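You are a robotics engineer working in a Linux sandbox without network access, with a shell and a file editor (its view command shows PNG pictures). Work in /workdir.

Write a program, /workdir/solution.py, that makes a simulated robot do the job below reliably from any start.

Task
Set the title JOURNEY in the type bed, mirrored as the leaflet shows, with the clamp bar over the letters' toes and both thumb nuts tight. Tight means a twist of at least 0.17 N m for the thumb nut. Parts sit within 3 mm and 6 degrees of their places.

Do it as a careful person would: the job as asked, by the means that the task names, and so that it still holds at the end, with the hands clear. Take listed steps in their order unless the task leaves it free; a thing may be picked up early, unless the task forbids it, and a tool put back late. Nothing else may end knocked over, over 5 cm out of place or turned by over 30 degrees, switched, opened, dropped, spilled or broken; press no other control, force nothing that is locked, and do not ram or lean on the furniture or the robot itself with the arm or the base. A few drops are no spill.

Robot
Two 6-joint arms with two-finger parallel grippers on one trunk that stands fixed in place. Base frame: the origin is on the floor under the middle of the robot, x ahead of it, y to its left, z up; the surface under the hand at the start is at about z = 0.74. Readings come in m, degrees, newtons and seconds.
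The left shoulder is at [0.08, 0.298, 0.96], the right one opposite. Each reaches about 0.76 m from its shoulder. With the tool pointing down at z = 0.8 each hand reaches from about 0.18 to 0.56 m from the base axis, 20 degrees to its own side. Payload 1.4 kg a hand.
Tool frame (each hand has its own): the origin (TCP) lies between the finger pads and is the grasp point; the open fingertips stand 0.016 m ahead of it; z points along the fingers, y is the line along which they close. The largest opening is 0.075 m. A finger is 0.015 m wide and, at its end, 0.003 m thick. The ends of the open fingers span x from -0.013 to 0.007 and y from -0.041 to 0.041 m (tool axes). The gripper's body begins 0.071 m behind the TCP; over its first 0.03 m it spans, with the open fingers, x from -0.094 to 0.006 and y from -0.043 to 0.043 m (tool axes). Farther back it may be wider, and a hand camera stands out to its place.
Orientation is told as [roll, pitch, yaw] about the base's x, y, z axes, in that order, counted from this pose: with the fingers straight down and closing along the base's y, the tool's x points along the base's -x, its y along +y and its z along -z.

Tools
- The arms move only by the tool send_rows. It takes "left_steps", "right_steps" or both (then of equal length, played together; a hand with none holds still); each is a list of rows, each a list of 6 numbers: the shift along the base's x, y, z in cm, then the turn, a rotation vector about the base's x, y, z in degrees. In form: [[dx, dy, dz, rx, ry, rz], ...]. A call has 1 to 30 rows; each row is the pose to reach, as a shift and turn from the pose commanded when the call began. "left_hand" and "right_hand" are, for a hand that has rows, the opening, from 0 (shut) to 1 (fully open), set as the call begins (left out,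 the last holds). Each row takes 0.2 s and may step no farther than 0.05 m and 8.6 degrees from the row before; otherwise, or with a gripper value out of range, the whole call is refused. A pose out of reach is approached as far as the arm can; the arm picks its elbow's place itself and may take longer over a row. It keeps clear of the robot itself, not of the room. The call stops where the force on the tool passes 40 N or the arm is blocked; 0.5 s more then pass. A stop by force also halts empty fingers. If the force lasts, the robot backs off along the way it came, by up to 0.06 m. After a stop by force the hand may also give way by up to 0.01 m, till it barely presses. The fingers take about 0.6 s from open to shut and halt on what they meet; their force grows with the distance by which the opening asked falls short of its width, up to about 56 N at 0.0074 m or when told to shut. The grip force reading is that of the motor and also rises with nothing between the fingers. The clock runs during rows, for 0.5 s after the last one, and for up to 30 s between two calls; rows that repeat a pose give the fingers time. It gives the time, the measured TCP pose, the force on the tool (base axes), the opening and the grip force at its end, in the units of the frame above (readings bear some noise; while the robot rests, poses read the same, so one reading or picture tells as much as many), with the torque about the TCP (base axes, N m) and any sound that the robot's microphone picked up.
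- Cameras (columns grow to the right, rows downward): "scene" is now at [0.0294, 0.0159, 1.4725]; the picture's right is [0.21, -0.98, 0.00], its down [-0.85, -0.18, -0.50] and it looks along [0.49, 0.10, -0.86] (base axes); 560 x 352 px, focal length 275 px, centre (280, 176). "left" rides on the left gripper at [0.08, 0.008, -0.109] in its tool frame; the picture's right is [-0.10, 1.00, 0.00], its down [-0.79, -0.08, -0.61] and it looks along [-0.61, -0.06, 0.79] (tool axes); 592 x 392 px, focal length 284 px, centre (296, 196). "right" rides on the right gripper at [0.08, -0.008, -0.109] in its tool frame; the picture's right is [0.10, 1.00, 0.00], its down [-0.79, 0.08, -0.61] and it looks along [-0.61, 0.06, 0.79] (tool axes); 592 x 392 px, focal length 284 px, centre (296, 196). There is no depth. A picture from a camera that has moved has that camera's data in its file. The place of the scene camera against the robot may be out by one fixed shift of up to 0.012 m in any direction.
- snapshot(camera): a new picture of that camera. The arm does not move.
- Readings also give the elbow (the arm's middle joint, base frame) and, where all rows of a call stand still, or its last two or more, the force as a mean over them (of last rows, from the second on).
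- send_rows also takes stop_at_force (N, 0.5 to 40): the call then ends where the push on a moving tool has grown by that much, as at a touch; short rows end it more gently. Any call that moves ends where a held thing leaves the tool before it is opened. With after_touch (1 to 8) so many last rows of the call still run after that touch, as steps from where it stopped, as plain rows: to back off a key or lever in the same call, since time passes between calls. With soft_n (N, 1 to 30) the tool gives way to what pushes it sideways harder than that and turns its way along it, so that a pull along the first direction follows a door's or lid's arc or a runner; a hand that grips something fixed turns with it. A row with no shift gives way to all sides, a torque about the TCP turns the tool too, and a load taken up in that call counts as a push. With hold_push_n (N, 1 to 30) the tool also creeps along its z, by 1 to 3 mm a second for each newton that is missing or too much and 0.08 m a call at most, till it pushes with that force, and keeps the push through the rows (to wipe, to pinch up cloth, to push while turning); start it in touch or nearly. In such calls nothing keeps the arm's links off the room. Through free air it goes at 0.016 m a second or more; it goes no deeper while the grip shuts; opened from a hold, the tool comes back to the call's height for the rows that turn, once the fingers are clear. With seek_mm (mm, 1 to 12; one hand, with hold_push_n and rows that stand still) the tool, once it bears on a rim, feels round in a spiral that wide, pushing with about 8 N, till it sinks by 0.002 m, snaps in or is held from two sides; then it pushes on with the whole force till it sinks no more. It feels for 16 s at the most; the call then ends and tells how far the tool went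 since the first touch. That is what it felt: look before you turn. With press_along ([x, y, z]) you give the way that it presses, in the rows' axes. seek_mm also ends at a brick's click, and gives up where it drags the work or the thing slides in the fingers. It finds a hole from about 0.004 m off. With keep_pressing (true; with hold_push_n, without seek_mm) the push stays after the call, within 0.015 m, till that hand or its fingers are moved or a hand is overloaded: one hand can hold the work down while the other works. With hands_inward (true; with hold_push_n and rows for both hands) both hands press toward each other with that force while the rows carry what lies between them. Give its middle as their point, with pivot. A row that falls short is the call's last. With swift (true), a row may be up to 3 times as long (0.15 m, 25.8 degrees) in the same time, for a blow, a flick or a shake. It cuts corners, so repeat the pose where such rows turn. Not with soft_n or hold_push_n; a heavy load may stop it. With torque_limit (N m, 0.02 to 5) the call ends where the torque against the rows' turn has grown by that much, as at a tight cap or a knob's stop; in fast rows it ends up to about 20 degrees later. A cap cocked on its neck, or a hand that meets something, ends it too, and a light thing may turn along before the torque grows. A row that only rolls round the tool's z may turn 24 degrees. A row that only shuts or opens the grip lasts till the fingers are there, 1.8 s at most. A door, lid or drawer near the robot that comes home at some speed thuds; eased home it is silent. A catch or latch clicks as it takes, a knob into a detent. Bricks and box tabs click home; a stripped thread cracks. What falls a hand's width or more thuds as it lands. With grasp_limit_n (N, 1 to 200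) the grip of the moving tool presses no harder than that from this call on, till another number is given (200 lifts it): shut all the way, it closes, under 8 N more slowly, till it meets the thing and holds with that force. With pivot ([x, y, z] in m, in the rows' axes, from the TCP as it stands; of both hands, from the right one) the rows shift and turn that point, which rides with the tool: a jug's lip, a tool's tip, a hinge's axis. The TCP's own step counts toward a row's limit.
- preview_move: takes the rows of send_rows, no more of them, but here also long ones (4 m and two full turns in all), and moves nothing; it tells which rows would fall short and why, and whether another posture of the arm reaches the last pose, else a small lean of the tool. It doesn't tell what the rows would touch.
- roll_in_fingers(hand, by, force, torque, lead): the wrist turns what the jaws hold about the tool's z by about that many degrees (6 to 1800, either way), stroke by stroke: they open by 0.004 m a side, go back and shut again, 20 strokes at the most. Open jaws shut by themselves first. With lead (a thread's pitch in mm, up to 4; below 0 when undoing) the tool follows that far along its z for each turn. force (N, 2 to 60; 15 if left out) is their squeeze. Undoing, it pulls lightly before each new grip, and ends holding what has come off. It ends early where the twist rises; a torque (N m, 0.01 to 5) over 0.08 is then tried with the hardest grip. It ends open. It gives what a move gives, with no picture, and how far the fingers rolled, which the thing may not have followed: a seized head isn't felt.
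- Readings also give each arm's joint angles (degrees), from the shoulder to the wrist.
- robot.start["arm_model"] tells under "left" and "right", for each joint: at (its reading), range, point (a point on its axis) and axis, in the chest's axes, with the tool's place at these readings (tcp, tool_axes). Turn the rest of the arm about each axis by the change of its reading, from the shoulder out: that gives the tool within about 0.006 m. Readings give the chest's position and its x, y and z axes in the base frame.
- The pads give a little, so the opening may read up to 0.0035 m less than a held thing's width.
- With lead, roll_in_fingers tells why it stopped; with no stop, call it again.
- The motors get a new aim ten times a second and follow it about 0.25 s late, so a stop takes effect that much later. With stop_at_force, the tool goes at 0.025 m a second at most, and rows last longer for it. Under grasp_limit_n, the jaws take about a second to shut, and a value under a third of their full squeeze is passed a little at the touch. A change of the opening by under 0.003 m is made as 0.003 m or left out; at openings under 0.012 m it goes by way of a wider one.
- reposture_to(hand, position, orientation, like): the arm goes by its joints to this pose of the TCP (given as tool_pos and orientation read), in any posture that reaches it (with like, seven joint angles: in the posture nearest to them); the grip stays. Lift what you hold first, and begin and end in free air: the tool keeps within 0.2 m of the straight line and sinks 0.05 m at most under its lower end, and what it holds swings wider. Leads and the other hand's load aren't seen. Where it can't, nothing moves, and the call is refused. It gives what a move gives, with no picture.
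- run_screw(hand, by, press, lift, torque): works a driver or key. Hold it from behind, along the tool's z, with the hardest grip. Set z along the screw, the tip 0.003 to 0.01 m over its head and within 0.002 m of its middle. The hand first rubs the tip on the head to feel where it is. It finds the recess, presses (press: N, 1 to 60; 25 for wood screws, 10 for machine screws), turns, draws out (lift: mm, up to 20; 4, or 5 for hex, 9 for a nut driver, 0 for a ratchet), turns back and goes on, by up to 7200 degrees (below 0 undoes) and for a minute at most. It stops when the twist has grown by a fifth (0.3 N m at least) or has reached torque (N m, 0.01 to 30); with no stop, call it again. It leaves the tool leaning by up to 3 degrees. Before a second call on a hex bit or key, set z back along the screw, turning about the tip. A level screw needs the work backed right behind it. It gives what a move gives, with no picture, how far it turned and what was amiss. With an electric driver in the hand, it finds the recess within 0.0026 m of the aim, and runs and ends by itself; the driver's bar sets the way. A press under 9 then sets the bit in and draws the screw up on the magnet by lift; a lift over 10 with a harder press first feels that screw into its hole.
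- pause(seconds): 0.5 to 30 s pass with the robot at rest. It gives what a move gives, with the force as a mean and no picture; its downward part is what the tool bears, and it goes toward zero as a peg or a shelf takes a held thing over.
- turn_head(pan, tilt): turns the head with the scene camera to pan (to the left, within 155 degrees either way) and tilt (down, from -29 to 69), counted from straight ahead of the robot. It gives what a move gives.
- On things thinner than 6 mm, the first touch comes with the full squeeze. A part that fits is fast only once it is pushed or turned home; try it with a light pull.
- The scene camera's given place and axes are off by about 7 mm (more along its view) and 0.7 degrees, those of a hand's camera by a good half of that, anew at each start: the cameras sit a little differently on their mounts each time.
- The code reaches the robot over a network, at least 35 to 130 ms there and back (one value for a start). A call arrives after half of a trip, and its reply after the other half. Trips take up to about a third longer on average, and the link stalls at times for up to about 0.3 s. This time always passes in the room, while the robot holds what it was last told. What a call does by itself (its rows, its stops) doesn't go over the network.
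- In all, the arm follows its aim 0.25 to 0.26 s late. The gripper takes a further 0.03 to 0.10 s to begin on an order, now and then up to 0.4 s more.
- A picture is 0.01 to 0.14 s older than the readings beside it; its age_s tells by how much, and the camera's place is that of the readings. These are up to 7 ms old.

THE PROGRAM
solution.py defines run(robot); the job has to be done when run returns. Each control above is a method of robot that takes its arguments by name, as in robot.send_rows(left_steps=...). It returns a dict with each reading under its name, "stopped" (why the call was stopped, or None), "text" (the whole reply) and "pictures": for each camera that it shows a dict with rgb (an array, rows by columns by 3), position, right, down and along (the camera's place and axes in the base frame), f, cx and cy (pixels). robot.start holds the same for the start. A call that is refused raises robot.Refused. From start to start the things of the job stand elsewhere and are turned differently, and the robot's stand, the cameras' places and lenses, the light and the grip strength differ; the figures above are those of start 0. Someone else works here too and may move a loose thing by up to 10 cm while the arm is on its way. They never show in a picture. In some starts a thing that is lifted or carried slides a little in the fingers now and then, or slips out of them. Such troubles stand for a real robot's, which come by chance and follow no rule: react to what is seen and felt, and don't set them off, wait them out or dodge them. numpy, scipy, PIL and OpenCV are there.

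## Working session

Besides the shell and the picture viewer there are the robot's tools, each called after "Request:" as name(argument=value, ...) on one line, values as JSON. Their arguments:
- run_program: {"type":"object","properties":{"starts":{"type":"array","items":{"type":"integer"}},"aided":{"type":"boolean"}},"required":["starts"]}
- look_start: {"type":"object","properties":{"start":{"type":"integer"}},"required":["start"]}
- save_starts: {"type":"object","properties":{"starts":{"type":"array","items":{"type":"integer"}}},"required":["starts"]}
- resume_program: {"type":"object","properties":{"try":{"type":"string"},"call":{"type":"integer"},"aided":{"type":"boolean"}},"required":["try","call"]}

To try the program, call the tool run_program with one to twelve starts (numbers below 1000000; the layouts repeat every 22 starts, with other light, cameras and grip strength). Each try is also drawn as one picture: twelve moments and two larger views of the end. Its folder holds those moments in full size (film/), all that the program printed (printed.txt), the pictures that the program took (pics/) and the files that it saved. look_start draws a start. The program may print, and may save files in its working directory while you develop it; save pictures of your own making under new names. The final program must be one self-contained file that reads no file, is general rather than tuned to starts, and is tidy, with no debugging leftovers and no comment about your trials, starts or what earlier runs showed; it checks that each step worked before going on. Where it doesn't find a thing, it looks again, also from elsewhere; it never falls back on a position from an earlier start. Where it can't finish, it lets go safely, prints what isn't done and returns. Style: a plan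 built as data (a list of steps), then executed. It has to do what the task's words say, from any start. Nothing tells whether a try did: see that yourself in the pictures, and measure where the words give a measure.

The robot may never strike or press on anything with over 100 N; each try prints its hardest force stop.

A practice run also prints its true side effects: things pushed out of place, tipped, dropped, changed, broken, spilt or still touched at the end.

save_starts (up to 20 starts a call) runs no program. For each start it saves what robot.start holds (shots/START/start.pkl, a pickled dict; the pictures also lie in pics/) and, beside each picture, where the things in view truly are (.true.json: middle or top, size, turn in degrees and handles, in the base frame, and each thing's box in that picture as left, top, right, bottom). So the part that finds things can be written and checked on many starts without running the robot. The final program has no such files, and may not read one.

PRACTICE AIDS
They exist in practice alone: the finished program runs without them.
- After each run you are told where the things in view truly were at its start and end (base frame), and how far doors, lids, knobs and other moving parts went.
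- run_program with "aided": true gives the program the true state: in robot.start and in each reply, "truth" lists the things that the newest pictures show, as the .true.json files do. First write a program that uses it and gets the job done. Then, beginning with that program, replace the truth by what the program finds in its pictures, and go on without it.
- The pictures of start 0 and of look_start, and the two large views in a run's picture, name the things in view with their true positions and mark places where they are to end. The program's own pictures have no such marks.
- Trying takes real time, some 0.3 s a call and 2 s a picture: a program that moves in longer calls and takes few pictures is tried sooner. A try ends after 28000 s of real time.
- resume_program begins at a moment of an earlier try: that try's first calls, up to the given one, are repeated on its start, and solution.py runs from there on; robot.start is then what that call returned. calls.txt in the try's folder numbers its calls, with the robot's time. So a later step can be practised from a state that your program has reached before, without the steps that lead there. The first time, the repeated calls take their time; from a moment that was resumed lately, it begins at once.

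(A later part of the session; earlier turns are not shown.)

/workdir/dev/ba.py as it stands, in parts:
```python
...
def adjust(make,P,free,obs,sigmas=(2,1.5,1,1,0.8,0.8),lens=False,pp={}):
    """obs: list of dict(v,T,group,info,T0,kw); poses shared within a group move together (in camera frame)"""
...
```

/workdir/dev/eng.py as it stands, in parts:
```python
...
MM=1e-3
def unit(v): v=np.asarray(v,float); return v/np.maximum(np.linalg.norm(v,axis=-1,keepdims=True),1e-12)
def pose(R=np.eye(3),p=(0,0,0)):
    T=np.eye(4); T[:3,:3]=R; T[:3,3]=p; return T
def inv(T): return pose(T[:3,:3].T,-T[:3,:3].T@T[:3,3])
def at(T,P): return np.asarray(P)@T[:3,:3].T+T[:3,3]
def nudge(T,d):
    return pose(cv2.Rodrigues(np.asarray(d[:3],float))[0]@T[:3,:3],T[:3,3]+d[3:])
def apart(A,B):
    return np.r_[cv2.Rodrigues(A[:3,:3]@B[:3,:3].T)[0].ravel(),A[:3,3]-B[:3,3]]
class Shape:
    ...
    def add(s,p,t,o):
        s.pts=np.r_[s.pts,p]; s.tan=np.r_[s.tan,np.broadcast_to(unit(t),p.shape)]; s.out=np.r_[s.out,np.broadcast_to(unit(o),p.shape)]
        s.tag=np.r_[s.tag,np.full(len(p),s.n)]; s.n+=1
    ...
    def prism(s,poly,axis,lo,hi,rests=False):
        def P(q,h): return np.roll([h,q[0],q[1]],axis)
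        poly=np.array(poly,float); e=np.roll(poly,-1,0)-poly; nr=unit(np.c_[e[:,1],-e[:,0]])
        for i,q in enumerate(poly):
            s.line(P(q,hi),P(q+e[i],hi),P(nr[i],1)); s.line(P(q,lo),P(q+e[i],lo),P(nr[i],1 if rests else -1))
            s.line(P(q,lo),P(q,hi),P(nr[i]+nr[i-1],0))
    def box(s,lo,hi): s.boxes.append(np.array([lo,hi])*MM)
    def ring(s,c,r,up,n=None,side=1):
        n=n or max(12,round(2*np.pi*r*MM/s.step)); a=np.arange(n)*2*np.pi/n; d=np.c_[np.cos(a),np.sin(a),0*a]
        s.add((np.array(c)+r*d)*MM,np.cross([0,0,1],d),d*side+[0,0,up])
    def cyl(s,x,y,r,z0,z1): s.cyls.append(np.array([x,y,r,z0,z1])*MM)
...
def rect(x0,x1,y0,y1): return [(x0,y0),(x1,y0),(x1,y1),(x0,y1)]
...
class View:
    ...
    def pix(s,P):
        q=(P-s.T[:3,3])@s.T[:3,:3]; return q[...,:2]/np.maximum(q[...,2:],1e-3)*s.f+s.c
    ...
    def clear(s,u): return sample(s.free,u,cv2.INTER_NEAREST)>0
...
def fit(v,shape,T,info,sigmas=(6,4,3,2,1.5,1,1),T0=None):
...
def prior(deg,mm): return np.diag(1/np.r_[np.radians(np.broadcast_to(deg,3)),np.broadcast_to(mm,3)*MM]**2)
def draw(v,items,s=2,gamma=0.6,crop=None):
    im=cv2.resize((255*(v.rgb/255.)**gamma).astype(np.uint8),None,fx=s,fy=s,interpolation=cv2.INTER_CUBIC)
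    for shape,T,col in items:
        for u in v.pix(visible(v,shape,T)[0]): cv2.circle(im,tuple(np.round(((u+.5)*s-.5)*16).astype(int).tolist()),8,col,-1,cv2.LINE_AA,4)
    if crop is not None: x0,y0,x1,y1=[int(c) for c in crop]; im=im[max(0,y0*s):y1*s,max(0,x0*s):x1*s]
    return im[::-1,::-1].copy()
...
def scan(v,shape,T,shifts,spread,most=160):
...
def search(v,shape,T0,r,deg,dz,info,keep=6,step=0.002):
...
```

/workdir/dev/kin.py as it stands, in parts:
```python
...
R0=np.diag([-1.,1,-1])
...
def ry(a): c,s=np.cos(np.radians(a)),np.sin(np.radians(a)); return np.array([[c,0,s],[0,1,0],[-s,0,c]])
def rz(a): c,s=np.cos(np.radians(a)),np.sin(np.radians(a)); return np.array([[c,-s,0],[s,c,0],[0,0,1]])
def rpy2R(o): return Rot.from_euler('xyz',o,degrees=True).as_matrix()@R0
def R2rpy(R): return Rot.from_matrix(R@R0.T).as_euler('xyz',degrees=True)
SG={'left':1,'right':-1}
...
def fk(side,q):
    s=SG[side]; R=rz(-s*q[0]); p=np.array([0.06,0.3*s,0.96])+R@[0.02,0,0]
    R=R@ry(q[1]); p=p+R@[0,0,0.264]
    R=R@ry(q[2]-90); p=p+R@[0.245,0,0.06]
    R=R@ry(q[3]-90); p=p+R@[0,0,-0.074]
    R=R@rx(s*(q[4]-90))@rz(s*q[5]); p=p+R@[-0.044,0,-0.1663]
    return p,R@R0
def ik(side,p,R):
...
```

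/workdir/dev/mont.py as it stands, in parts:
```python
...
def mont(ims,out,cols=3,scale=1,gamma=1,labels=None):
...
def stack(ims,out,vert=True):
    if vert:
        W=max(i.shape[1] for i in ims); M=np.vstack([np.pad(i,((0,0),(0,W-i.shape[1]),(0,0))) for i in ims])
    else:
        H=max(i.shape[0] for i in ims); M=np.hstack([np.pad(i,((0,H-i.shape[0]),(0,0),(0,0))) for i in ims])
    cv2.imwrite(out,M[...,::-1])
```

View /tmp/a.png

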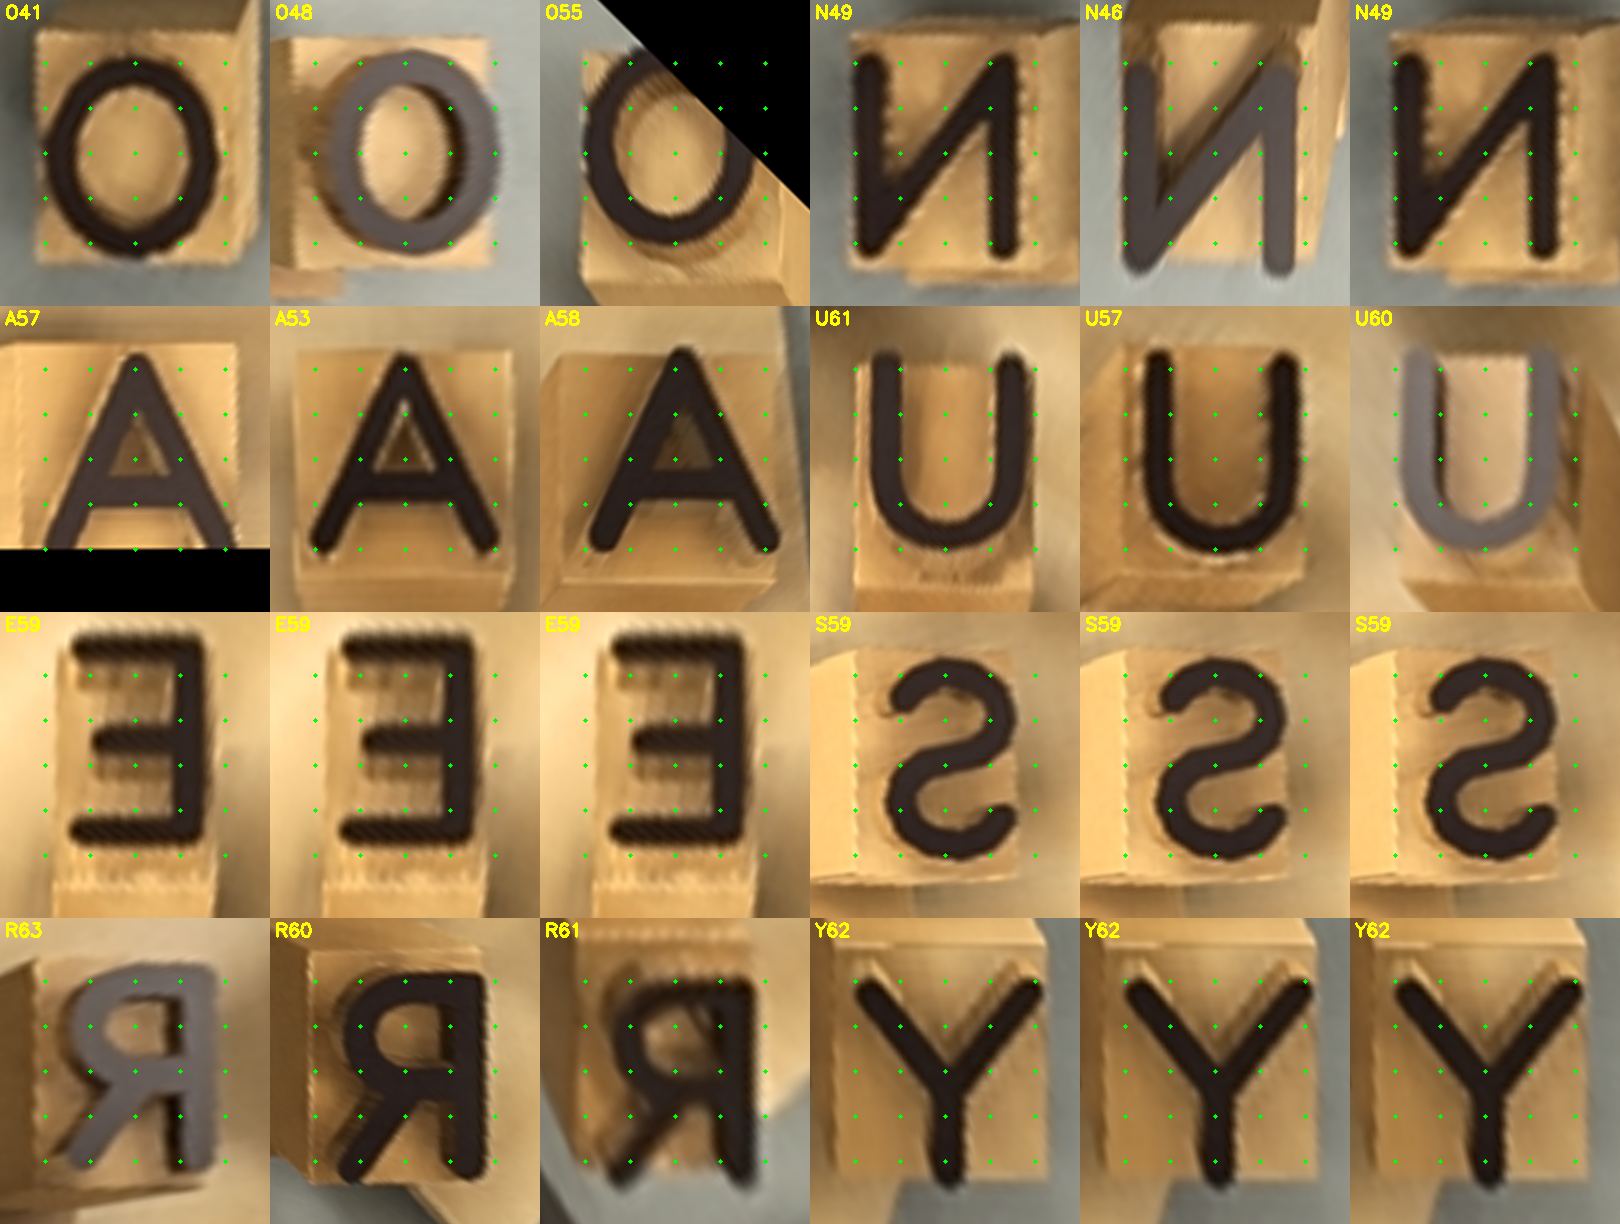

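```bash
cd /workdir; cat > /tmp/g2.py <<'E'
import sys; sys.path.insert(0,'dev')
from ba import *; from mont import *
L=pickle.load(open('runs/005_start0/log.pkl','rb'))
F=pickle.load(open('/tmp/letfits.pkl','rb'))
W=dict(J=16,O=22,U=20,R=20,N=22,E=18,Y=24,A=24,S=18)
def arc(x,y,a,b,t0,t1,n=9):
    t=np.radians(np.linspace(t0,t1,n)); return list(zip(x+a*np.cos(t),y+b*np.sin(t)))
def strokes(n,p):
    return dict(
     J=[[(1,1)]+arc(0,p['j1'],1,1+p['j1'],0,p['j2'])],
     O=[arc(0,0,1,1,0,360,21)],
     U=[[(-1,1)]+arc(0,p['u1'],1,1+p['u1'],180,360)+[(1,1)]],
     R=[[(-1,-1),(-1,1)]+arc(p['r1'],(1+p['r2'])/2,p['r4']-p['r1'],(1-p['r2'])/2,90,-90)+[(-1,p['r2'])],[(p['r3'],p['r2']),(1,-1)]],
     N=[[(-1,-1),(-1,1),(1,-1),(1,1)]],
     E=[[(1,1),(-1,1),(-1,-1),(1,-1)],[(-1,p['e2']),(p['e1'],p['e2'])]],
     Y=[[(-1,1),(0,p['y1']),(1,1)],[(0,p['y1']),(0,-1)]],
     A=[[(-1,-1),(0,1),(1,-1)],[((p['a1']-1)/2,p['a1']),((1-p['a1'])/2,p['a1'])]],
     S=[arc(0,.5,p['s1'],.5,p['s2'],270)+arc(0,-.5,1,.5,90,p['s3'])[1:]])[n]
P0=dict(d=13,toe=6,th=5,h=20,dw=0,top=23,m=3.3,b=9.8,r=1.6,j1=-.45,j2=-170,u1=-.3,r1=.1,r2=-.08,r3=0,r4=1,e1=.6,e2=0,y1=-.05,a1=-.3,s1=.95,s2=25,s3=-160)
def outline(n,p):
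    a=W[n]/2-p['m']; segs=[(np.array(s[i])*[-a,p['b']],np.array(s[i+1])*[-a,p['b']]) for s in strokes(n,p) for i in range(len(s)-1)]
    return segs
keep={}
def make(n,**p):
    s=Shape(2e-3); w=W[n]+p['dw']; d,toe,th,h=p['d'],p['toe'],p['th'],p['h']
    s.step=2.07e-3
    s.prism([(-d-toe,0),(d,0),(d,h),(-d,h),(-d,th),(-d-toe,th)],0,-w/2,w/2); s.box((-w/2,-d,0),(w/2,d,h)); s.box((-w/2,-d-toe,0),(w/2,-d,th))
    segs=outline(n,p); s0=outline(n,P0); Pn=[];Tn=[]
    for (a,b),(a0,b0) in zip(segs,s0):
        t=unit(b-a); nr=np.array([-t[1],t[0]]); k=max(1,round(np.linalg.norm(b0-a0)/1.2))
        for f in (np.arange(k)+.5)/k:
            for sg in (-1,1): Pn.append(a+(b-a)*f+sg*nr*p['r']); Tn.append(t)
        Pn+=[a-t*p['r'],b+t*p['r']]; Tn+=[nr,nr]
    Pn=np.array(Pn); Tn=np.array(Tn)
    if n not in keep:
        D=np.min([np.linalg.norm(Pn-a-np.clip((Pn-a)@(b-a)/((b-a)@(b-a)),0,1)[:,None]*(b-a),axis=1) for a,b in segs],0); keep[n]=D>p['r']-0.15
    Pn,Tn=Pn[keep[n]],Tn[keep[n]]
    s.add(np.c_[Pn,np.full(len(Pn),p['top'])]*MM,np.c_[Tn,0*Tn[:,0]],[0,0,1])
    return s
obs=[]
def V(i):
    v=View(L[i][2]); v.free&=1-np.load(f'/tmp/mask_{L[i][1]}.npy'); return v
G=np.array([(x,y,z) for x in np.arange(-4,4.1,1) for y in np.arange(-4,4.1,1) for z in (-3,0,3)])*MM
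for (i,n),T,sc in F:
    v=V(i); sh=make(n,**P0); T0=T
    T=nudge(T,np.r_[0,0,0,G[scan(v,sh,T,G,3).argmax()]])
    T,sc=fit(v,sh,T,prior(3,10),(3,2,2,1.5,1,1),T0)
    if sc>0.5: obs.append(dict(v=v,T=T,T0=T,group=(i,n),info=prior(4,10),kw=dict(n=n),sc=sc))
for i in (45,52,47,55,41):
    v=V(i); sh=make('J',**P0); best=(0,None)
    for az in range(0,360,45):
        R=Rot.from_rotvec(rz(az)@[22,0,0],degrees=True).as_matrix()@rz(68)
        T0=pose(ry(-2.4)@R,np.array([.396,.274,.754])-R@[0,-.003,.0115])
        T,sc=search(v,sh,T0,0.016,(-8,0,8),(-0.006,0,0.006),prior(10,10),keep=3,step=0.001)
        if sc>best[0]: best=(sc,T)
    print(i,best[0]); 
    if best[0]>.5: obs.append(dict(v=v,T=best[1],T0=best[1],group=(i,'J'),info=prior(5,10),kw=dict(n='J'),sc=best[0]))
P=adjust(make,P0,[k for k in P0 if k not in('d','top')],obs,(1.5,1.5,1,1,1,0.8,0.8,.8),pp={k:(20 if k in('j2','s2','s3') else 1) for k in P0 if k not in('d','top')})
pickle.dump([(o['group'],o['T'],o['sc']) for o in obs],open('/tmp/letfits2.pkl','wb'))
ims=[];obs.sort(key=lambda o:o['group'][1])
for o in obs:
    u=o['v'].pix(at(o['T'],[0,0,.012])); ims.append(draw(o['v'],[(make(**P,**o['kw']),o['T'],(0,255,0))],2,1,crop=(u[0]-45,u[1]-45,u[0]+45,u[1]+45)))
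mont(ims,'/tmp/a.png',cols=9,labels=[f"{o['group'][0]}{o['group'][1]} {o['sc']:.2f}" for o in obs])
E
python3 /tmp/g2.py
```

```text
45 0.7928947944168104
52 0.7043343055927855
47 0.7384689196259233
55 0.7488314643757806
41 0.8243295418540401
rms 0.3579655062843584 4571 lens % (f,k1) [0. 0.]
{'toe': 5.92, 'th': 4.41, 'h': 20.59, 'dw': -0.08, 'm': 3.27, 'b': 9.63, 'r': 1.75, 'j1': -0.37, 'j2': -168.87, 'u1': -0.35, 'r1': 0.02, 'r2': -0.09, 'r3': -0.08, 'r4': 0.86, 'e1': 0.51, 'e2': 0.01, 'y1': -0.14, 'a1': -0.4, 's1': 0.99, 's2': 22.64, 's3': -158.86}
sd {'toe': 0.03, 'th': 0.04, 'h': 0.02, 'dw': 0.03, 'm': 0.01, 'b': 0.02, 'r': 0.01, 'j1': 0.02, 'j2': 1.89, 'u1': 0.02, 'r1': 0.04, 'r2': 0.01, 'r3': 0.02, 'r4': 0.01, 'e1': 0.04, 'e2': 0.01, 'y1': 0.02, 'a1': 0.0, 's1': 0.02, 's2': 2.76, 's3': 2.73}
```

View /tmp/a.png

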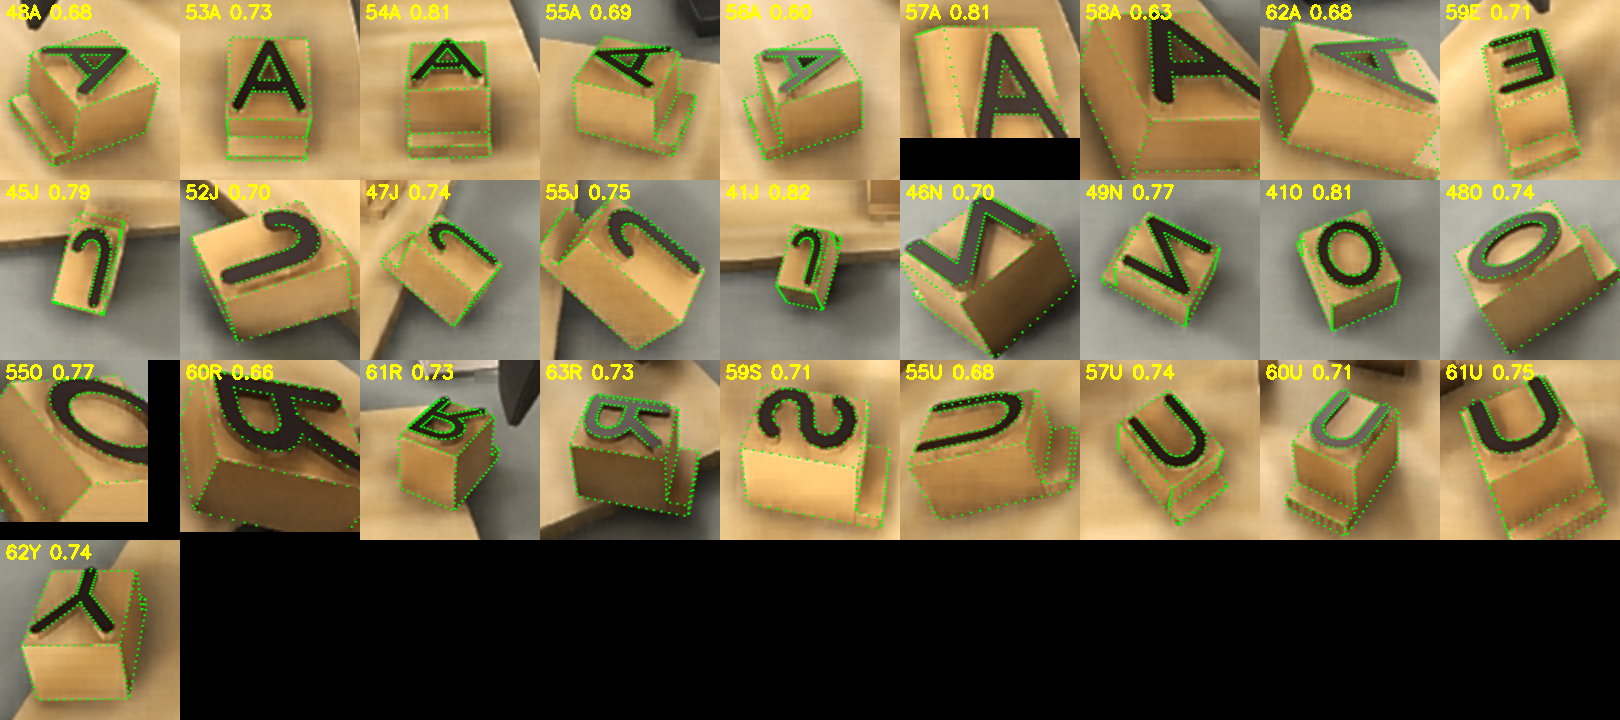

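```bash
cd /workdir; cat > /tmp/n.py <<'E'
import sys; sys.path.insert(0,'dev')
from ba import *; from mont import *
L=pickle.load(open('runs/005_start0/log.pkl','rb'))
def V(i):
    v=View(L[i][2]); v.free&=1-np.load(f'/tmp/mask_{L[i][1]}.npy'); return v
B0=dict(bx=113,by=13.5,h=6,hx=101.5,hy=0,hr=3.8,kr=7,kh=29.5,ky=0)
def bar(bx,by,h,hx,hy,hr,kr,kh,ky):
    s=Shape(4.13e-3); s.prism(rect(-bx,bx,-by,by),2,0,h); s.box((-bx,-by,0),(bx,by,h))
    for k in (-1,1): s.ring((k*hx,hy,h),hr,1,16,-1)
    s.cyl(0,ky,kr,h,kh); s.ring((0,ky,kh),kr,1,20); s.ring((0,ky,h),kr,1,20)
    return s
obs=[]
for i in range(21,36):
    v=V(i); T0=pose(Rot.from_rotvec([-2.3,3.6,-1.3],degrees=True).as_matrix()@rz(2),[.44,-.123,.748]); best=(None,0)
    for Tq in (T0,pose(rz(2),T0[:3,3]),pose(Rot.from_rotvec([2.3,-3.6,1.3],degrees=True).as_matrix()@rz(2),T0[:3,3])):
        r=search(v,bar(**B0),Tq,0.03,(-4,-2,0,2,4),(-0.012,-0.006,0,0.006,0.012),prior(5,15))
        if r[1]>best[1]: best=r
    T,sc=best; print(i,round(sc,2),np.degrees(apart(T,pose(rz(2)))[:3]),T[:3,3])
    if sc>.6: obs.append(dict(v=v,T=T,T0=T,group=i,info=prior(5,15)))
P=adjust(bar,B0,[k for k in B0 if k!='bx'],obs,(2,2,1.5,1.5,1,1,.8,.8))
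ims=[draw(o['v'],[(bar(**P),o['T'],(0,255,0))],2,1,crop=(80,60,520,260)) for o in obs[:2]]
N0=dict(r=12.5,h0=7,h=18,hr=3,ur=6.5)
def nut(r,h0,h,hr,ur):
    s=Shape(2e-3); s.cyl(0,0,r,h0,h); s.cyl(0,0,ur,0,h0)
    s.ring((0,0,h),r,1,36); s.ring((0,0,h0),r,-1,36); s.ring((0,0,h),hr,1,16,-1); s.ring((0,0,0),ur,-1,24)
    return s
ob2=[]
for o in obs:
    for p in ([.472,-.205,.748],[.525,-.168,.748]):
        T0=o['T']@inv(pose(rz(2),[.44,-.123,.748]))@pose(p=p); v=o['v']
        if not v.clear(v.pix(at(T0,[0,0,.012]))+np.array([[0,0],[15,0],[-15,0]])).all(): continue
        T,sc=search(v,nut(**N0),T0,0.006,(0,),(-.003,0,.003),prior(1,3),step=.001); print(o['group'],round(sc,2),apart(T,T0)[3:]*1000)
        if sc>.5: ob2.append(dict(v=v,T=T,T0=T0,group=(o['group'],p[0]),info=prior(1,3)))
N=adjust(nut,N0,[k for k in N0 if k!='r'],ob2,(2,2,1.5,1.5,1,1,.8,.8))
i2=[]
for o in ob2:
    u=o['v'].pix(at(o['T'],[0,0,.012])); i2.append(draw(o['v'],[(nut(**N),o['T'],(0,255,0))],2,1,crop=(u[0]-45,u[1]-45,u[0]+45,u[1]+45)))
mont(i2,'/tmp/b.png',cols=9); mont(ims,'/tmp/c.png',cols=2)
stack([cv2.imread('/tmp/c.png')[...,::-1],cv2.imread('/tmp/b.png')[...,::-1]],'/tmp/a.png')
E
python3 /tmp/n.py
```

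```text
21 0.87 [ 2.5724 -2.5591  1.7337] [ 0.4323 -0.1165  0.7602]
22 0.82 [ 2.0758 -3.6307  1.1108] [ 0.4233 -0.1134  0.765 ]
23 0.76 [ 4.7064 -4.1751  1.9265] [ 0.4455 -0.1159  0.7585]
24 0.71 [ 0.809  -5.1312  1.1535] [ 0.4481 -0.1269  0.7553]
25 0.78 [ 2.4979 -3.4646  1.9486] [ 0.4335 -0.1121  0.7605]
26 0.72 [ 2.7836 -2.2927  1.2525] [ 0.4261 -0.109   0.7687]
27 0.76 [ 4.2348 -3.5827  1.8334] [ 0.4435 -0.1118  0.763 ]
28 0.71 [ 0.5508 -4.6289  1.7793] [ 0.4474 -0.1256  0.7639]
29 0.84 [ 2.7694 -3.3264  1.1333] [ 0.4302 -0.1175  0.7599]
30 0.79 [ 3.8343 -3.6592  2.2193] [ 0.4485 -0.1198  0.7535]
31 0.72 [ 0.9662 -4.924   1.9472] [ 0.4495 -0.1282  0.7464]
32 0.74 [ 1.9815 -3.2406  1.8115] [ 0.4328 -0.1218  0.7549]
33 0.63 [ 4.0916 -4.4073  0.3574] [ 0.4379 -0.1142  0.7563]
34 0.76 [ 1.7815 -3.6801  2.2194] [ 0.4459 -0.123   0.7568]
35 0.78 [-0.0654 -4.2275  2.9256] [ 0.4459 -0.1282  0.7465]
rms 0.2958916194984332 2721 lens % (f,k1) [0. 0.]
{'by': 13.71, 'h': 7.54, 'hx': 101.11, 'hy': 0.03, 'hr': 3.52, 'kr': 7.76, 'kh': 28.73, 'ky': -0.03}
sd {'by': 0.02, 'h': 0.04, 'hx': 0.05, 'hy': 0.04, 'hr': 0.03, 'kr': 0.02, 'kh': 0.07, 'ky': 0.04}
21 0.91 [-1.5325  0.0234  0.8428]
22 0.85 [-1.6815 -0.174   0.386 ]
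23 0.83 [-1.4014 -1.2574  2.4816]
24 0.87 [-0.512  -2.372   1.1421]
24 0.85 [-1.3188 -2.6578  0.8184]
26 0.83 [-0.6111 -0.3568 -0.2101]
29 0.82 [-2.2974  1.2293  1.9964]
29 0.86 [-2.1864  0.0855  1.1513]
30 0.88 [ 0.2426 -0.447   1.644 ]
30 0.81 [ 0.156  -0.981   1.7699]
31 0.85 [ 1.0463 -2.0367  1.5974]
31 0.87 [ 0.2656 -2.5085  1.1683]
32 0.91 [-0.5924 -0.5763  0.7474]
33 0.85 [-3.1763 -0.5498  0.5755]
33 0.85 [-2.2279 -0.8992  0.1711]
34 0.83 [-0.3735 -4.0569  4.3572]
35 0.87 [ 2.8526  4.3293 -1.766 ]
rms 0.29959594568472997 1494 lens % (f,k1) [0. 0.]
{'h0': 6.18, 'h': 17.8, 'hr': 3.07, 'ur': 6.61}
sd {'h0': 0.1, 'h': 0.1, 'hr': 0.02, 'ur': 0.1}
```

View /tmp/a.png

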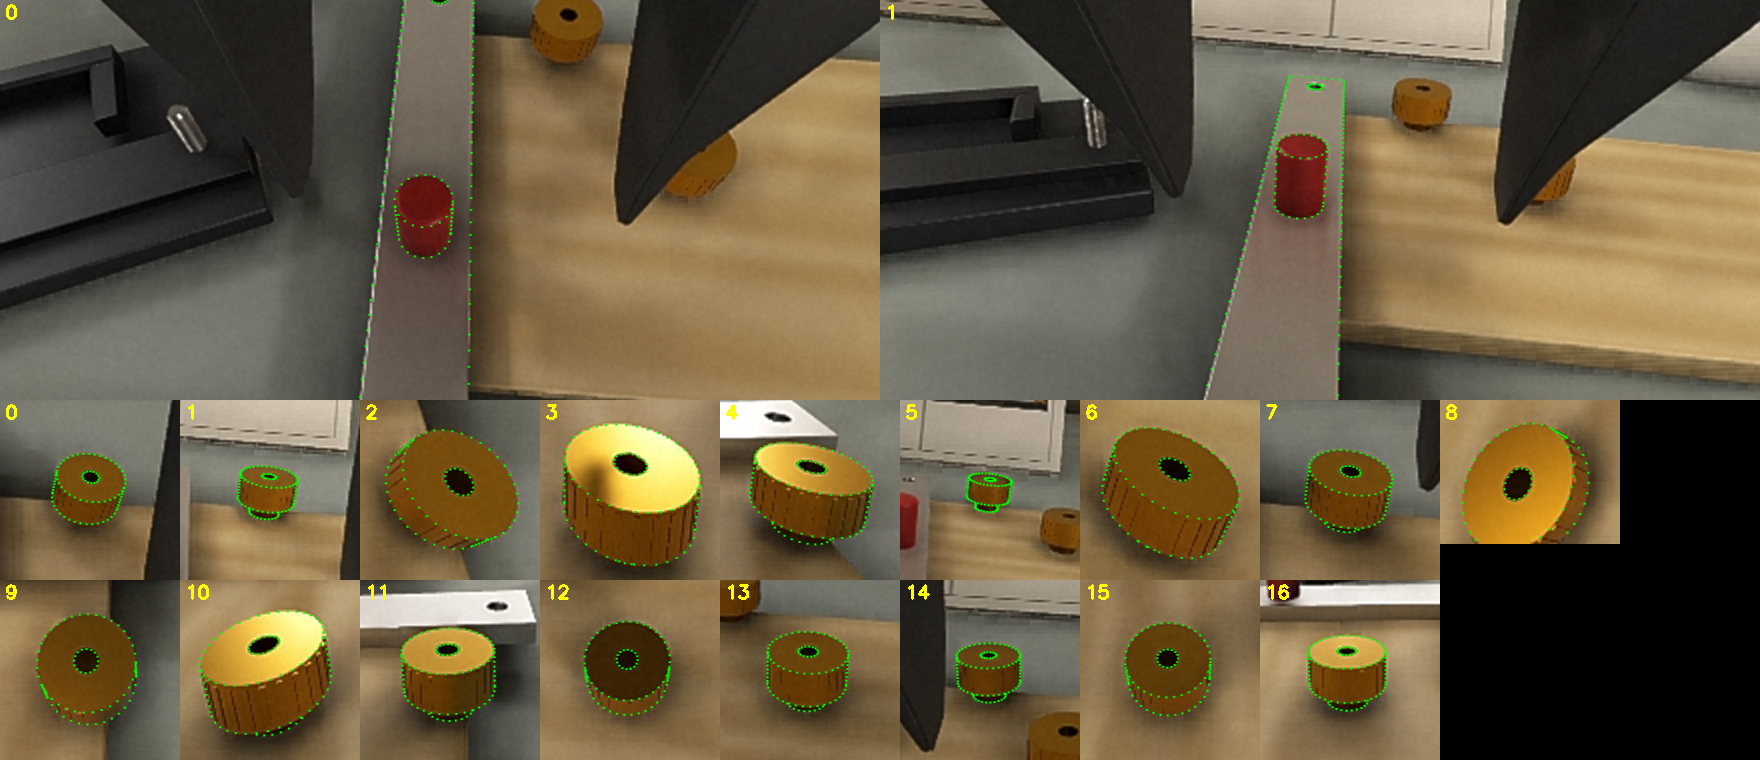

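```bash
cd /workdir; cat dev/kin.py > solution.py; cat >> solution.py <<'E'
def path(side,q0,q1):
    p0,R0_=fk(side,q0); p1,R1=fk(side,q1)
    n=max(1,int(np.ceil(max(np.linalg.norm(p1-p0)/0.035,np.abs(q1-q0)[[0,4,5]].sum()/7,abs((q1-q0)[1:4].sum())/5))))
    out=[]
    for t in np.arange(1,n+1)/n:
        p,R=fk(side,q0+(q1-q0)*t); p[2]=max(p[2],p0[2]+(p1[2]-p0[2])*t); out.append((p,R))
    return out
class A(Arm):
    def play(s,poses,**kw):
        while poses:
            ch,poses=poses[:20],poses[20:]
            rows=[list(np.r_[(p-s.p)*100,Rot.from_matrix(R@s.R.T).as_rotvec(degrees=True)]) for p,R in ch]
            s.r=s.robot.send_rows(**{s.side+'_steps':rows},**kw); s.p,s.R=ch[-1]
        return s.r
    def to(s,q):
        ps=path(s.side,ik(s.side,s.p,s.R),q); r=s.play(ps+[ps[-1]])
        if np.linalg.norm(np.array(r[s.side+'_tool_pos'])-s.p)>0.012:
            print('short',s.p,r[s.side+'_tool_pos']); s.p=np.array(r[s.side+'_tool_pos']); s.R=rpy2R(r[s.side+'_orientation'])
            s.r=s.robot.reposture_to(hand=s.side,position=list(s.p),orientation=list(R2rpy(s.R)))
        return s.r
def lean(r): return {k:v for k,v in r.items() if k not in('pictures','truth')}
def run(robot):
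    rng=np.random.default_rng(int(abs(robot.start['left_tool_pos'][1])*1e4)); log=[]; fr=[]
    arms={s:A(robot,s) for s in SG}
    park={s:ik(s,[0.22,0.55*SG[s],0.95],rz(50*SG[s])@R0) for s in SG}
    for s in SG: arms[s].to(park[s])
    r=robot.turn_head(pan=0,tilt=52); sn=robot.snapshot(camera='scene'); log.append(('scene',None,sn['pictures']['scene'],lean(r),sn['truth']))
    tr=sn['truth']; tr=tr['things'] if isinstance(tr,dict) else tr
    bed=np.array([t for t in tr if t['name']=='type bed'][0]['centre'])
    for s,a in arms.items():
        qs=[]
        while len(qs)<22:
            q=np.array([rng.uniform(-10,85),rng.uniform(-30,75),rng.uniform(30,150),0,90+rng.uniform(-35,35),rng.uniform(-112,112)]); q[3]=180-q[1]-q[2]+rng.uniform(-45,30)
            p,R=fk(s,q); cam=p+R@[.08,0,-.109]
            if abs(q[3])>84 or not 0.825<p[2]<0.92 or not .26<p[0]<.56 or cam[2]<.86 or cam[0]<.22 or cam[0]>.6 or R[2,2]>-.7 or p[1]*SG[s]<-.1: continue
            d=R.T@(bed-cam); dist=np.linalg.norm(d)
            if dist<.3 and d@[-.35,0,.937]/dist>.96: qs.append(q)
        cur=park[s]
        for k in range(len(qs)):
            q=qs.pop(int(np.argmin([np.abs(x-cur).sum() for x in qs]))); prev=cur; cur=q
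            r=a.to(q); pic=robot.snapshot(camera=s)['pictures'][s]; log.append(('bed',s,pic,lean(r),(prev,q)))
            if k%7==3:
                p0,R0_=a.p.copy(),a.R.copy(); fr.append((s,k,a.p,a.R,lean(r)))
                for j in range(22):
                    sc=rng.choice([.3,.6,1.2]); qq=q+rng.normal(0,1,6)*sc*np.array([.3,.5,.7,.8,.6,.6])
                    r=a.play([fk(s,qq)]*2); fr.append((s,k,a.p,a.R,lean(r)))
                    if j in (10,21): log.append(('bed',s,robot.snapshot(camera=s)['pictures'][s],lean(r),(q,qq)))
        a.to(park[s])
    pickle.dump((log,fr),open('log.pkl','wb')); print(r['text'])
E
```

```text
(no output)
```

Request:
run_program(starts=[4,5,13,15], aided=true)

```text
start 4: the program ran to its end; ended at 269 s after 243 calls; force stops 0; side effects: none; picture: runs/008_start4/film.png
truly, at the start (base frame, m): type bed middle [0.452, 0.089, 0.758], turned -79.0 degrees; wood letter middle [0.45, 0.422, 0.76], turned -10.0 degrees; wood letter middle [0.284, 0.35, 0.752], turned 148.0 degrees; wood letter middle [0.541, 0.427, 0.76], turned 157.0 degrees; wood letter middle [0.476, 0.315, 0.76], turned -163.0 degrees; wood letter middle [0.338, 0.339, 0.752], turned -134.0 degrees; wood letter middle [0.584, 0.333, 0.76], turned -64.0 degrees; wood letter middle [0.595, 0.232, 0.756], turned -105.0 degrees; clamp bar middle [0.459, -0.148, 0.763], turned 144.0 degrees; thumb nut middle [0.405, -0.304, 0.757], turned -4.0 degrees; thumb nut middle [0.461, -0.301, 0.757], turned -38.0 degrees; clamp board middle [0.469, -0.209, 0.744], turned -96.0 degrees; spare letter middle [0.497, 0.4, 0.76], turned -87.0 degrees; spare letter middle [0.433, 0.28, 0.76], turned -96.0 degrees; letter board middle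 [0.5, 0.34, 0.744], turned -90.0 degrees
truly, at the end (base frame, m): type bed middle [0.452, 0.089, 0.758], turned -79.0 degrees; wood letter middle [0.45, 0.422, 0.76], turned -10.0 degrees; wood letter middle [0.284, 0.35, 0.752], turned 148.0 degrees; wood letter middle [0.541, 0.427, 0.76], turned 157.0 degrees; wood letter middle [0.476, 0.315, 0.76], turned -163.0 degrees; wood letter middle [0.338, 0.339, 0.752], turned -134.0 degrees; wood letter middle [0.584, 0.333, 0.76], turned -64.0 degrees; wood letter middle [0.595, 0.232, 0.756], turned -105.0 degrees; clamp bar middle [0.459, -0.148, 0.763], turned 144.0 degrees; thumb nut middle [0.405, -0.304, 0.757], turned -4.0 degrees; thumb nut middle [0.461, -0.301, 0.757], turned -38.0 degrees; den door knob middle [0.248, -0.891, 0.935], turned to -0.0 degrees (shut 0.0, open 50.0); spare letter middle [0.497, 0.4, 0.76], turned -87.0 degrees; spare letter middle [0.433, 0.28, 0.76], turned -96.0 degrees; letter board middle [0.5, 0.34, 0.744], turned -90.0 degrees; den door middle [0.566, -0.808, 1.021], turned to 75.4 degrees (shut 0.0, open 100.0)
truly, parts that move: den door turns from 0 (shut) to 100 (open) degrees: 75.4 at the start, 75.4 to 75.4 on the way, 75.4 at the end; den door knob turns from 0 (shut) to 50 (open) degrees: -0 at the start, -0 to -0 on the way, -0 at the end
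time_s: 261.3
left_tool_pos: [0.2186, 0.5492, 0.9497]
left_orientation: [-0.2, 0.1, 49.9]
left_contact_force: [0.4, 0.4, 0.3]
left_torque: [-0.02, 0.01, -0.02]
left_finger_gap: 0.075
left_gripper_force: 0.0
left_joint angles: [-56.6, 15.1, 0.0, 94.3, 70.7, 89.8, -6.7]
left_elbow: [0.109, 0.374, 1.215]
right_tool_pos: [0.3345, -0.0005, 0.8548]
right_orientation: [32.9, 19.1, -63.6]
right_contact_force: [0.2, 0.0, -0.5]
right_torque: [0.03, 0.01, 0.04]
right_finger_gap: 0.075
right_gripper_force: 0.1
right_joint angles: [38.0, 13.1, 0.0, 137.9, -7.5, 80.8, 110.3]
right_elbow: [0.1231, -0.251, 1.217]
right joints allow a turn about the tool's z of: [0.0, -240.0]
chest position: [0.0002, 0.0003, 0.9599]
chest axes: [[1.0, 0.0, 0.0], [0.0, 1.0, 0.0], [0.0, 0.0, 1.0]]
head pan, tilt: [-0.1, 52.0]

start 5: the program ran to its end; ended at 281 s after 243 calls; force stops 0; side effects: none; picture: runs/008_start5/film.png
truly, at the start (base frame, m): type bed middle [0.477, -0.013, 0.758], turned 103.0 degrees; wood letter middle [0.479, 0.227, 0.76], turned -86.0 degrees; wood letter middle [0.402, 0.27, 0.76], turned -86.0 degrees; wood letter middle [0.606, 0.358, 0.75], turned -114.0 degrees; wood letter middle [0.561, 0.18, 0.76], turned -88.0 degrees; wood letter middle [0.387, 0.331, 0.756], turned 37.0 degrees; wood letter middle [0.611, 0.193, 0.756], turned 119.0 degrees; wood letter middle [0.48, 0.159, 0.76], turned -174.0 degrees; clamp bar middle [0.496, -0.192, 0.763], turned 14.0 degrees; thumb nut middle [0.446, -0.383, 0.757], turned -93.0 degrees; thumb nut middle [0.41, -0.299, 0.757], turned -152.0 degrees; clamp board middle [0.457, -0.285, 0.744], turned -89.0 degrees; spare letter middle [0.433, 0.18, 0.76], turned -96.0 degrees; spare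 letter middle [0.497, 0.3, 0.76], turned -87.0 degrees; letter board middle [0.5, 0.24, 0.744], turned -90.0 degrees
truly, at the end (base frame, m): type bed middle [0.477, -0.013, 0.758], turned 103.0 degrees; wood letter middle [0.479, 0.227, 0.76], turned -86.0 degrees; wood letter middle [0.402, 0.27, 0.76], turned -86.0 degrees; wood letter middle [0.606, 0.358, 0.75], turned -114.0 degrees; wood letter middle [0.561, 0.18, 0.76], turned -88.0 degrees; wood letter middle [0.387, 0.331, 0.756], turned 37.0 degrees; wood letter middle [0.611, 0.193, 0.756], turned 119.0 degrees; wood letter middle [0.48, 0.159, 0.76], turned -174.0 degrees; clamp bar middle [0.496, -0.192, 0.763], turned 14.0 degrees; thumb nut middle [0.446, -0.383, 0.757], turned -93.0 degrees; thumb nut middle [0.41, -0.299, 0.757], turned -152.0 degrees; clamp board middle [0.457, -0.285, 0.744], turned -89.0 degrees; spare letter middle [0.497, 0.3, 0.76], turned -87.0 degrees; den door knob middle [0.247, -0.991, 0.935], turned to -0.0 degrees (shut 0.0, open 50.0)
truly, parts that move: den door knob turns from 0 (shut) to 50 (open) degrees: -0 at the start, -0 to -0 on the way, -0 at the end
time_s: 273.9
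left_tool_pos: [0.218, 0.5499, 0.9499]
left_orientation: [0.1, -0.2, 49.9]
left_contact_force: [0.4, -0.3, 0.2]
left_torque: [0.02, -0.02, 0.01]
left_finger_gap: 0.075
left_gripper_force: 0.1
left_joint angles: [-56.7, 14.8, 0.0, 94.7, 70.4, 90.1, -6.7]
left_elbow: [0.1079, 0.373, 1.2151]
right_tool_pos: [0.3215, -0.0204, 0.8531]
right_orientation: [-38.5, -4.2, 93.2]
right_contact_force: [0.9, 1.6, -0.4]
right_torque: [-0.01, 0.01, -0.04]
right_finger_gap: 0.075
right_gripper_force: 0.0
right_joint angles: [63.1, 20.9, 0.0, 120.4, 13.8, 120.7, -35.5]
right_elbow: [0.1121, -0.1978, 1.207]
right joints allow a turn about the tool's z of: [160.0, -80.0]
chest position: [0.0, -0.0, 0.9598]
chest axes: [[1.0, 0.0, 0.0], [0.0, 1.0, 0.0], [0.0, 0.0, 1.0]]
head pan, tilt: [0.1, 52.0]

start 13: the program crashed; ended at 157 s after 126 calls; force stops 0; side effects: none; picture: runs/008_start13/film.png
truly, at the start (base frame, m): type bed middle [0.418, -0.042, 0.758], turned 38.0 degrees; wood letter middle [0.251, 0.194, 0.752], turned 12.0 degrees; wood letter middle [0.451, 0.312, 0.751], turned -79.0 degrees; wood letter middle [0.585, 0.251, 0.76], turned -128.0 degrees; wood letter middle [0.506, 0.314, 0.75], turned -66.0 degrees; wood letter middle [0.363, 0.183, 0.752], turned 13.0 degrees; wood letter middle [0.598, 0.157, 0.76], turned 14.0 degrees; wood letter middle [0.513, 0.112, 0.76], turned -162.0 degrees; clamp bar middle [0.471, -0.258, 0.763], turned 176.0 degrees; thumb nut middle [0.4, -0.368, 0.752], turned 116.0 degrees; thumb nut middle [0.471, -0.345, 0.757], turned -17.0 degrees; clamp board middle [0.475, -0.329, 0.744], turned -59.0 degrees; spare letter middle [0.433, 0.13, 0.76], turned -96.0 degrees; spare letter middle [0.497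, 0.25, 0.76], turned -87.0 degrees; letter board middle [0.5, 0.19, 0.744], turned -90.0 degrees
truly, at the end (base frame, m): type bed middle [0.418, -0.042, 0.758], turned 38.0 degrees; wood letter middle [0.251, 0.194, 0.752], turned 12.0 degrees; wood letter middle [0.451, 0.312, 0.751], turned -79.0 degrees; wood letter middle [0.585, 0.251, 0.76], turned -128.0 degrees; wood letter middle [0.506, 0.314, 0.75], turned -66.0 degrees; wood letter middle [0.363, 0.183, 0.752], turned 13.0 degrees; wood letter middle [0.598, 0.157, 0.76], turned 14.0 degrees; wood letter middle [0.513, 0.112, 0.76], turned -162.0 degrees; clamp bar middle [0.471, -0.258, 0.763], turned 176.0 degrees; thumb nut middle [0.4, -0.368, 0.752], turned 116.0 degrees; thumb nut middle [0.471, -0.345, 0.757], turned -17.0 degrees; clamp board middle [0.475, -0.329, 0.744], turned -59.0 degrees; spare letter middle [0.433, 0.13, 0.76], turned -96.0 degrees; title leaflet middle [0.742, -0.199, 0.873], turned -85.0 degrees; letter board middle [0.5, 0.19, 0.744], turned -90.0 degrees; spare letter middle [0.497, 0.25, 0.76], turned -87.0 degrees
Traceback (most recent call last):
  File "solution.py", line 94, in run
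    r=a.to(q); pic=robot.snapshot(camera=s)['pictures'][s]; log.append(('bed',s,pic,lean(r),(prev,q)))
  File "solution.py", line 69, in to
    ps=path(s.side,ik(s.side,s.p,s.R),q); r=s.play(ps+[ps[-1]])
                                            ~~~~~~^^^^^^^^^^^^^
  File "solution.py", line 66, in play
    s.r=s.robot.send_rows(**{s.side+'_steps':rows},**kw); s.p,s.R=ch[-1]
        ~~~~~~~~~~~~~~~~~^^^^^^^^^^^^^^^^^^^^^^^^^^^^^^^
Refused: row 2 steps farther than a row can; nothing moved

start 15: the program ran to its end; ended at 265 s after 242 calls; force stops 0; side effects: none; picture: runs/008_start15/film.png
truly, at the start (base frame, m): type bed middle [0.496, -0.023, 0.758], turned -171.0 degrees; wood letter middle [0.434, 0.193, 0.76], turned 125.0 degrees; wood letter middle [0.422, 0.274, 0.76], turned -86.0 degrees; wood letter middle [0.622, 0.24, 0.75], turned -167.0 degrees; wood letter middle [0.551, 0.149, 0.76], turned 7.0 degrees; wood letter middle [0.332, 0.215, 0.752], turned -124.0 degrees; wood letter middle [0.557, 0.281, 0.76], turned -101.0 degrees; wood letter middle [0.559, 0.083, 0.756], turned 15.0 degrees; clamp bar middle [0.507, -0.361, 0.763], turned -85.0 degrees; thumb nut middle [0.458, -0.364, 0.757], turned 0.0 degrees; thumb nut middle [0.374, -0.402, 0.749], turned 114.0 degrees; spare letter middle [0.433, 0.13, 0.76], turned -96.0 degrees; clamp board middle [0.475, -0.364, 0.744], turned -85.0 degrees; spare letter middle [0.497, 0.25, 0.76], turned -87.0 degrees; letter board middle [0.5, 0.19, 0.744], turned -90.0 degrees
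truly, at the end (base frame, m): type bed middle [0.496, -0.023, 0.758], turned -171.0 degrees; wood letter middle [0.434, 0.193, 0.76], turned 125.0 degrees; wood letter middle [0.422, 0.274, 0.76], turned -86.0 degrees; wood letter middle [0.622, 0.24, 0.75], turned -167.0 degrees; wood letter middle [0.551, 0.149, 0.76], turned 7.0 degrees; wood letter middle [0.332, 0.215, 0.752], turned -124.0 degrees; wood letter middle [0.557, 0.281, 0.76], turned -101.0 degrees; wood letter middle [0.559, 0.083, 0.756], turned 15.0 degrees; clamp bar middle [0.507, -0.361, 0.763], turned -85.0 degrees; thumb nut middle [0.458, -0.364, 0.757], turned 0.0 degrees; thumb nut middle [0.374, -0.402, 0.749], turned 114.0 degrees; clamp board middle [0.475, -0.364, 0.744], turned -85.0 degrees; spare letter middle [0.497, 0.25, 0.76], turned -87.0 degrees
time_s: 258.8
left_tool_pos: [0.2192, 0.5504, 0.9498]
left_orientation: [-0.1, 0.3, 49.9]
left_contact_force: [-0.3, 0.8, -0.5]
left_torque: [0.0, 0.01, -0.01]
left_finger_gap: 0.0749
left_gripper_force: 0.1
left_joint angles: [-56.6, 15.5, 0.0, 93.8, 70.9, 89.9, -6.7]
left_elbow: [0.1099, 0.3761, 1.2139]
right_tool_pos: [0.415, 0.0297, 0.8451]
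right_orientation: [-23.4, 10.2, 75.5]
right_contact_force: [2.2, 2.8, 0.2]
right_torque: [-0.02, 0.04, 0.0]
right_finger_gap: 0.0749
right_gripper_force: 0.0
right_joint angles: [53.3, 67.8, 0.0, 35.6, 76.7, 115.4, -24.3]
right_elbow: [0.218, -0.088, 1.0601]
right joints allow a turn about the tool's z of: [140.0, -90.0]
chest position: [-0.0, -0.0001, 0.9601]
chest axes: [[1.0, 0.0, 0.0], [0.0, 1.0, 0.0], [0.0, 0.0, 1.0]]
head pan, tilt: [-0.1, 52.0]
```

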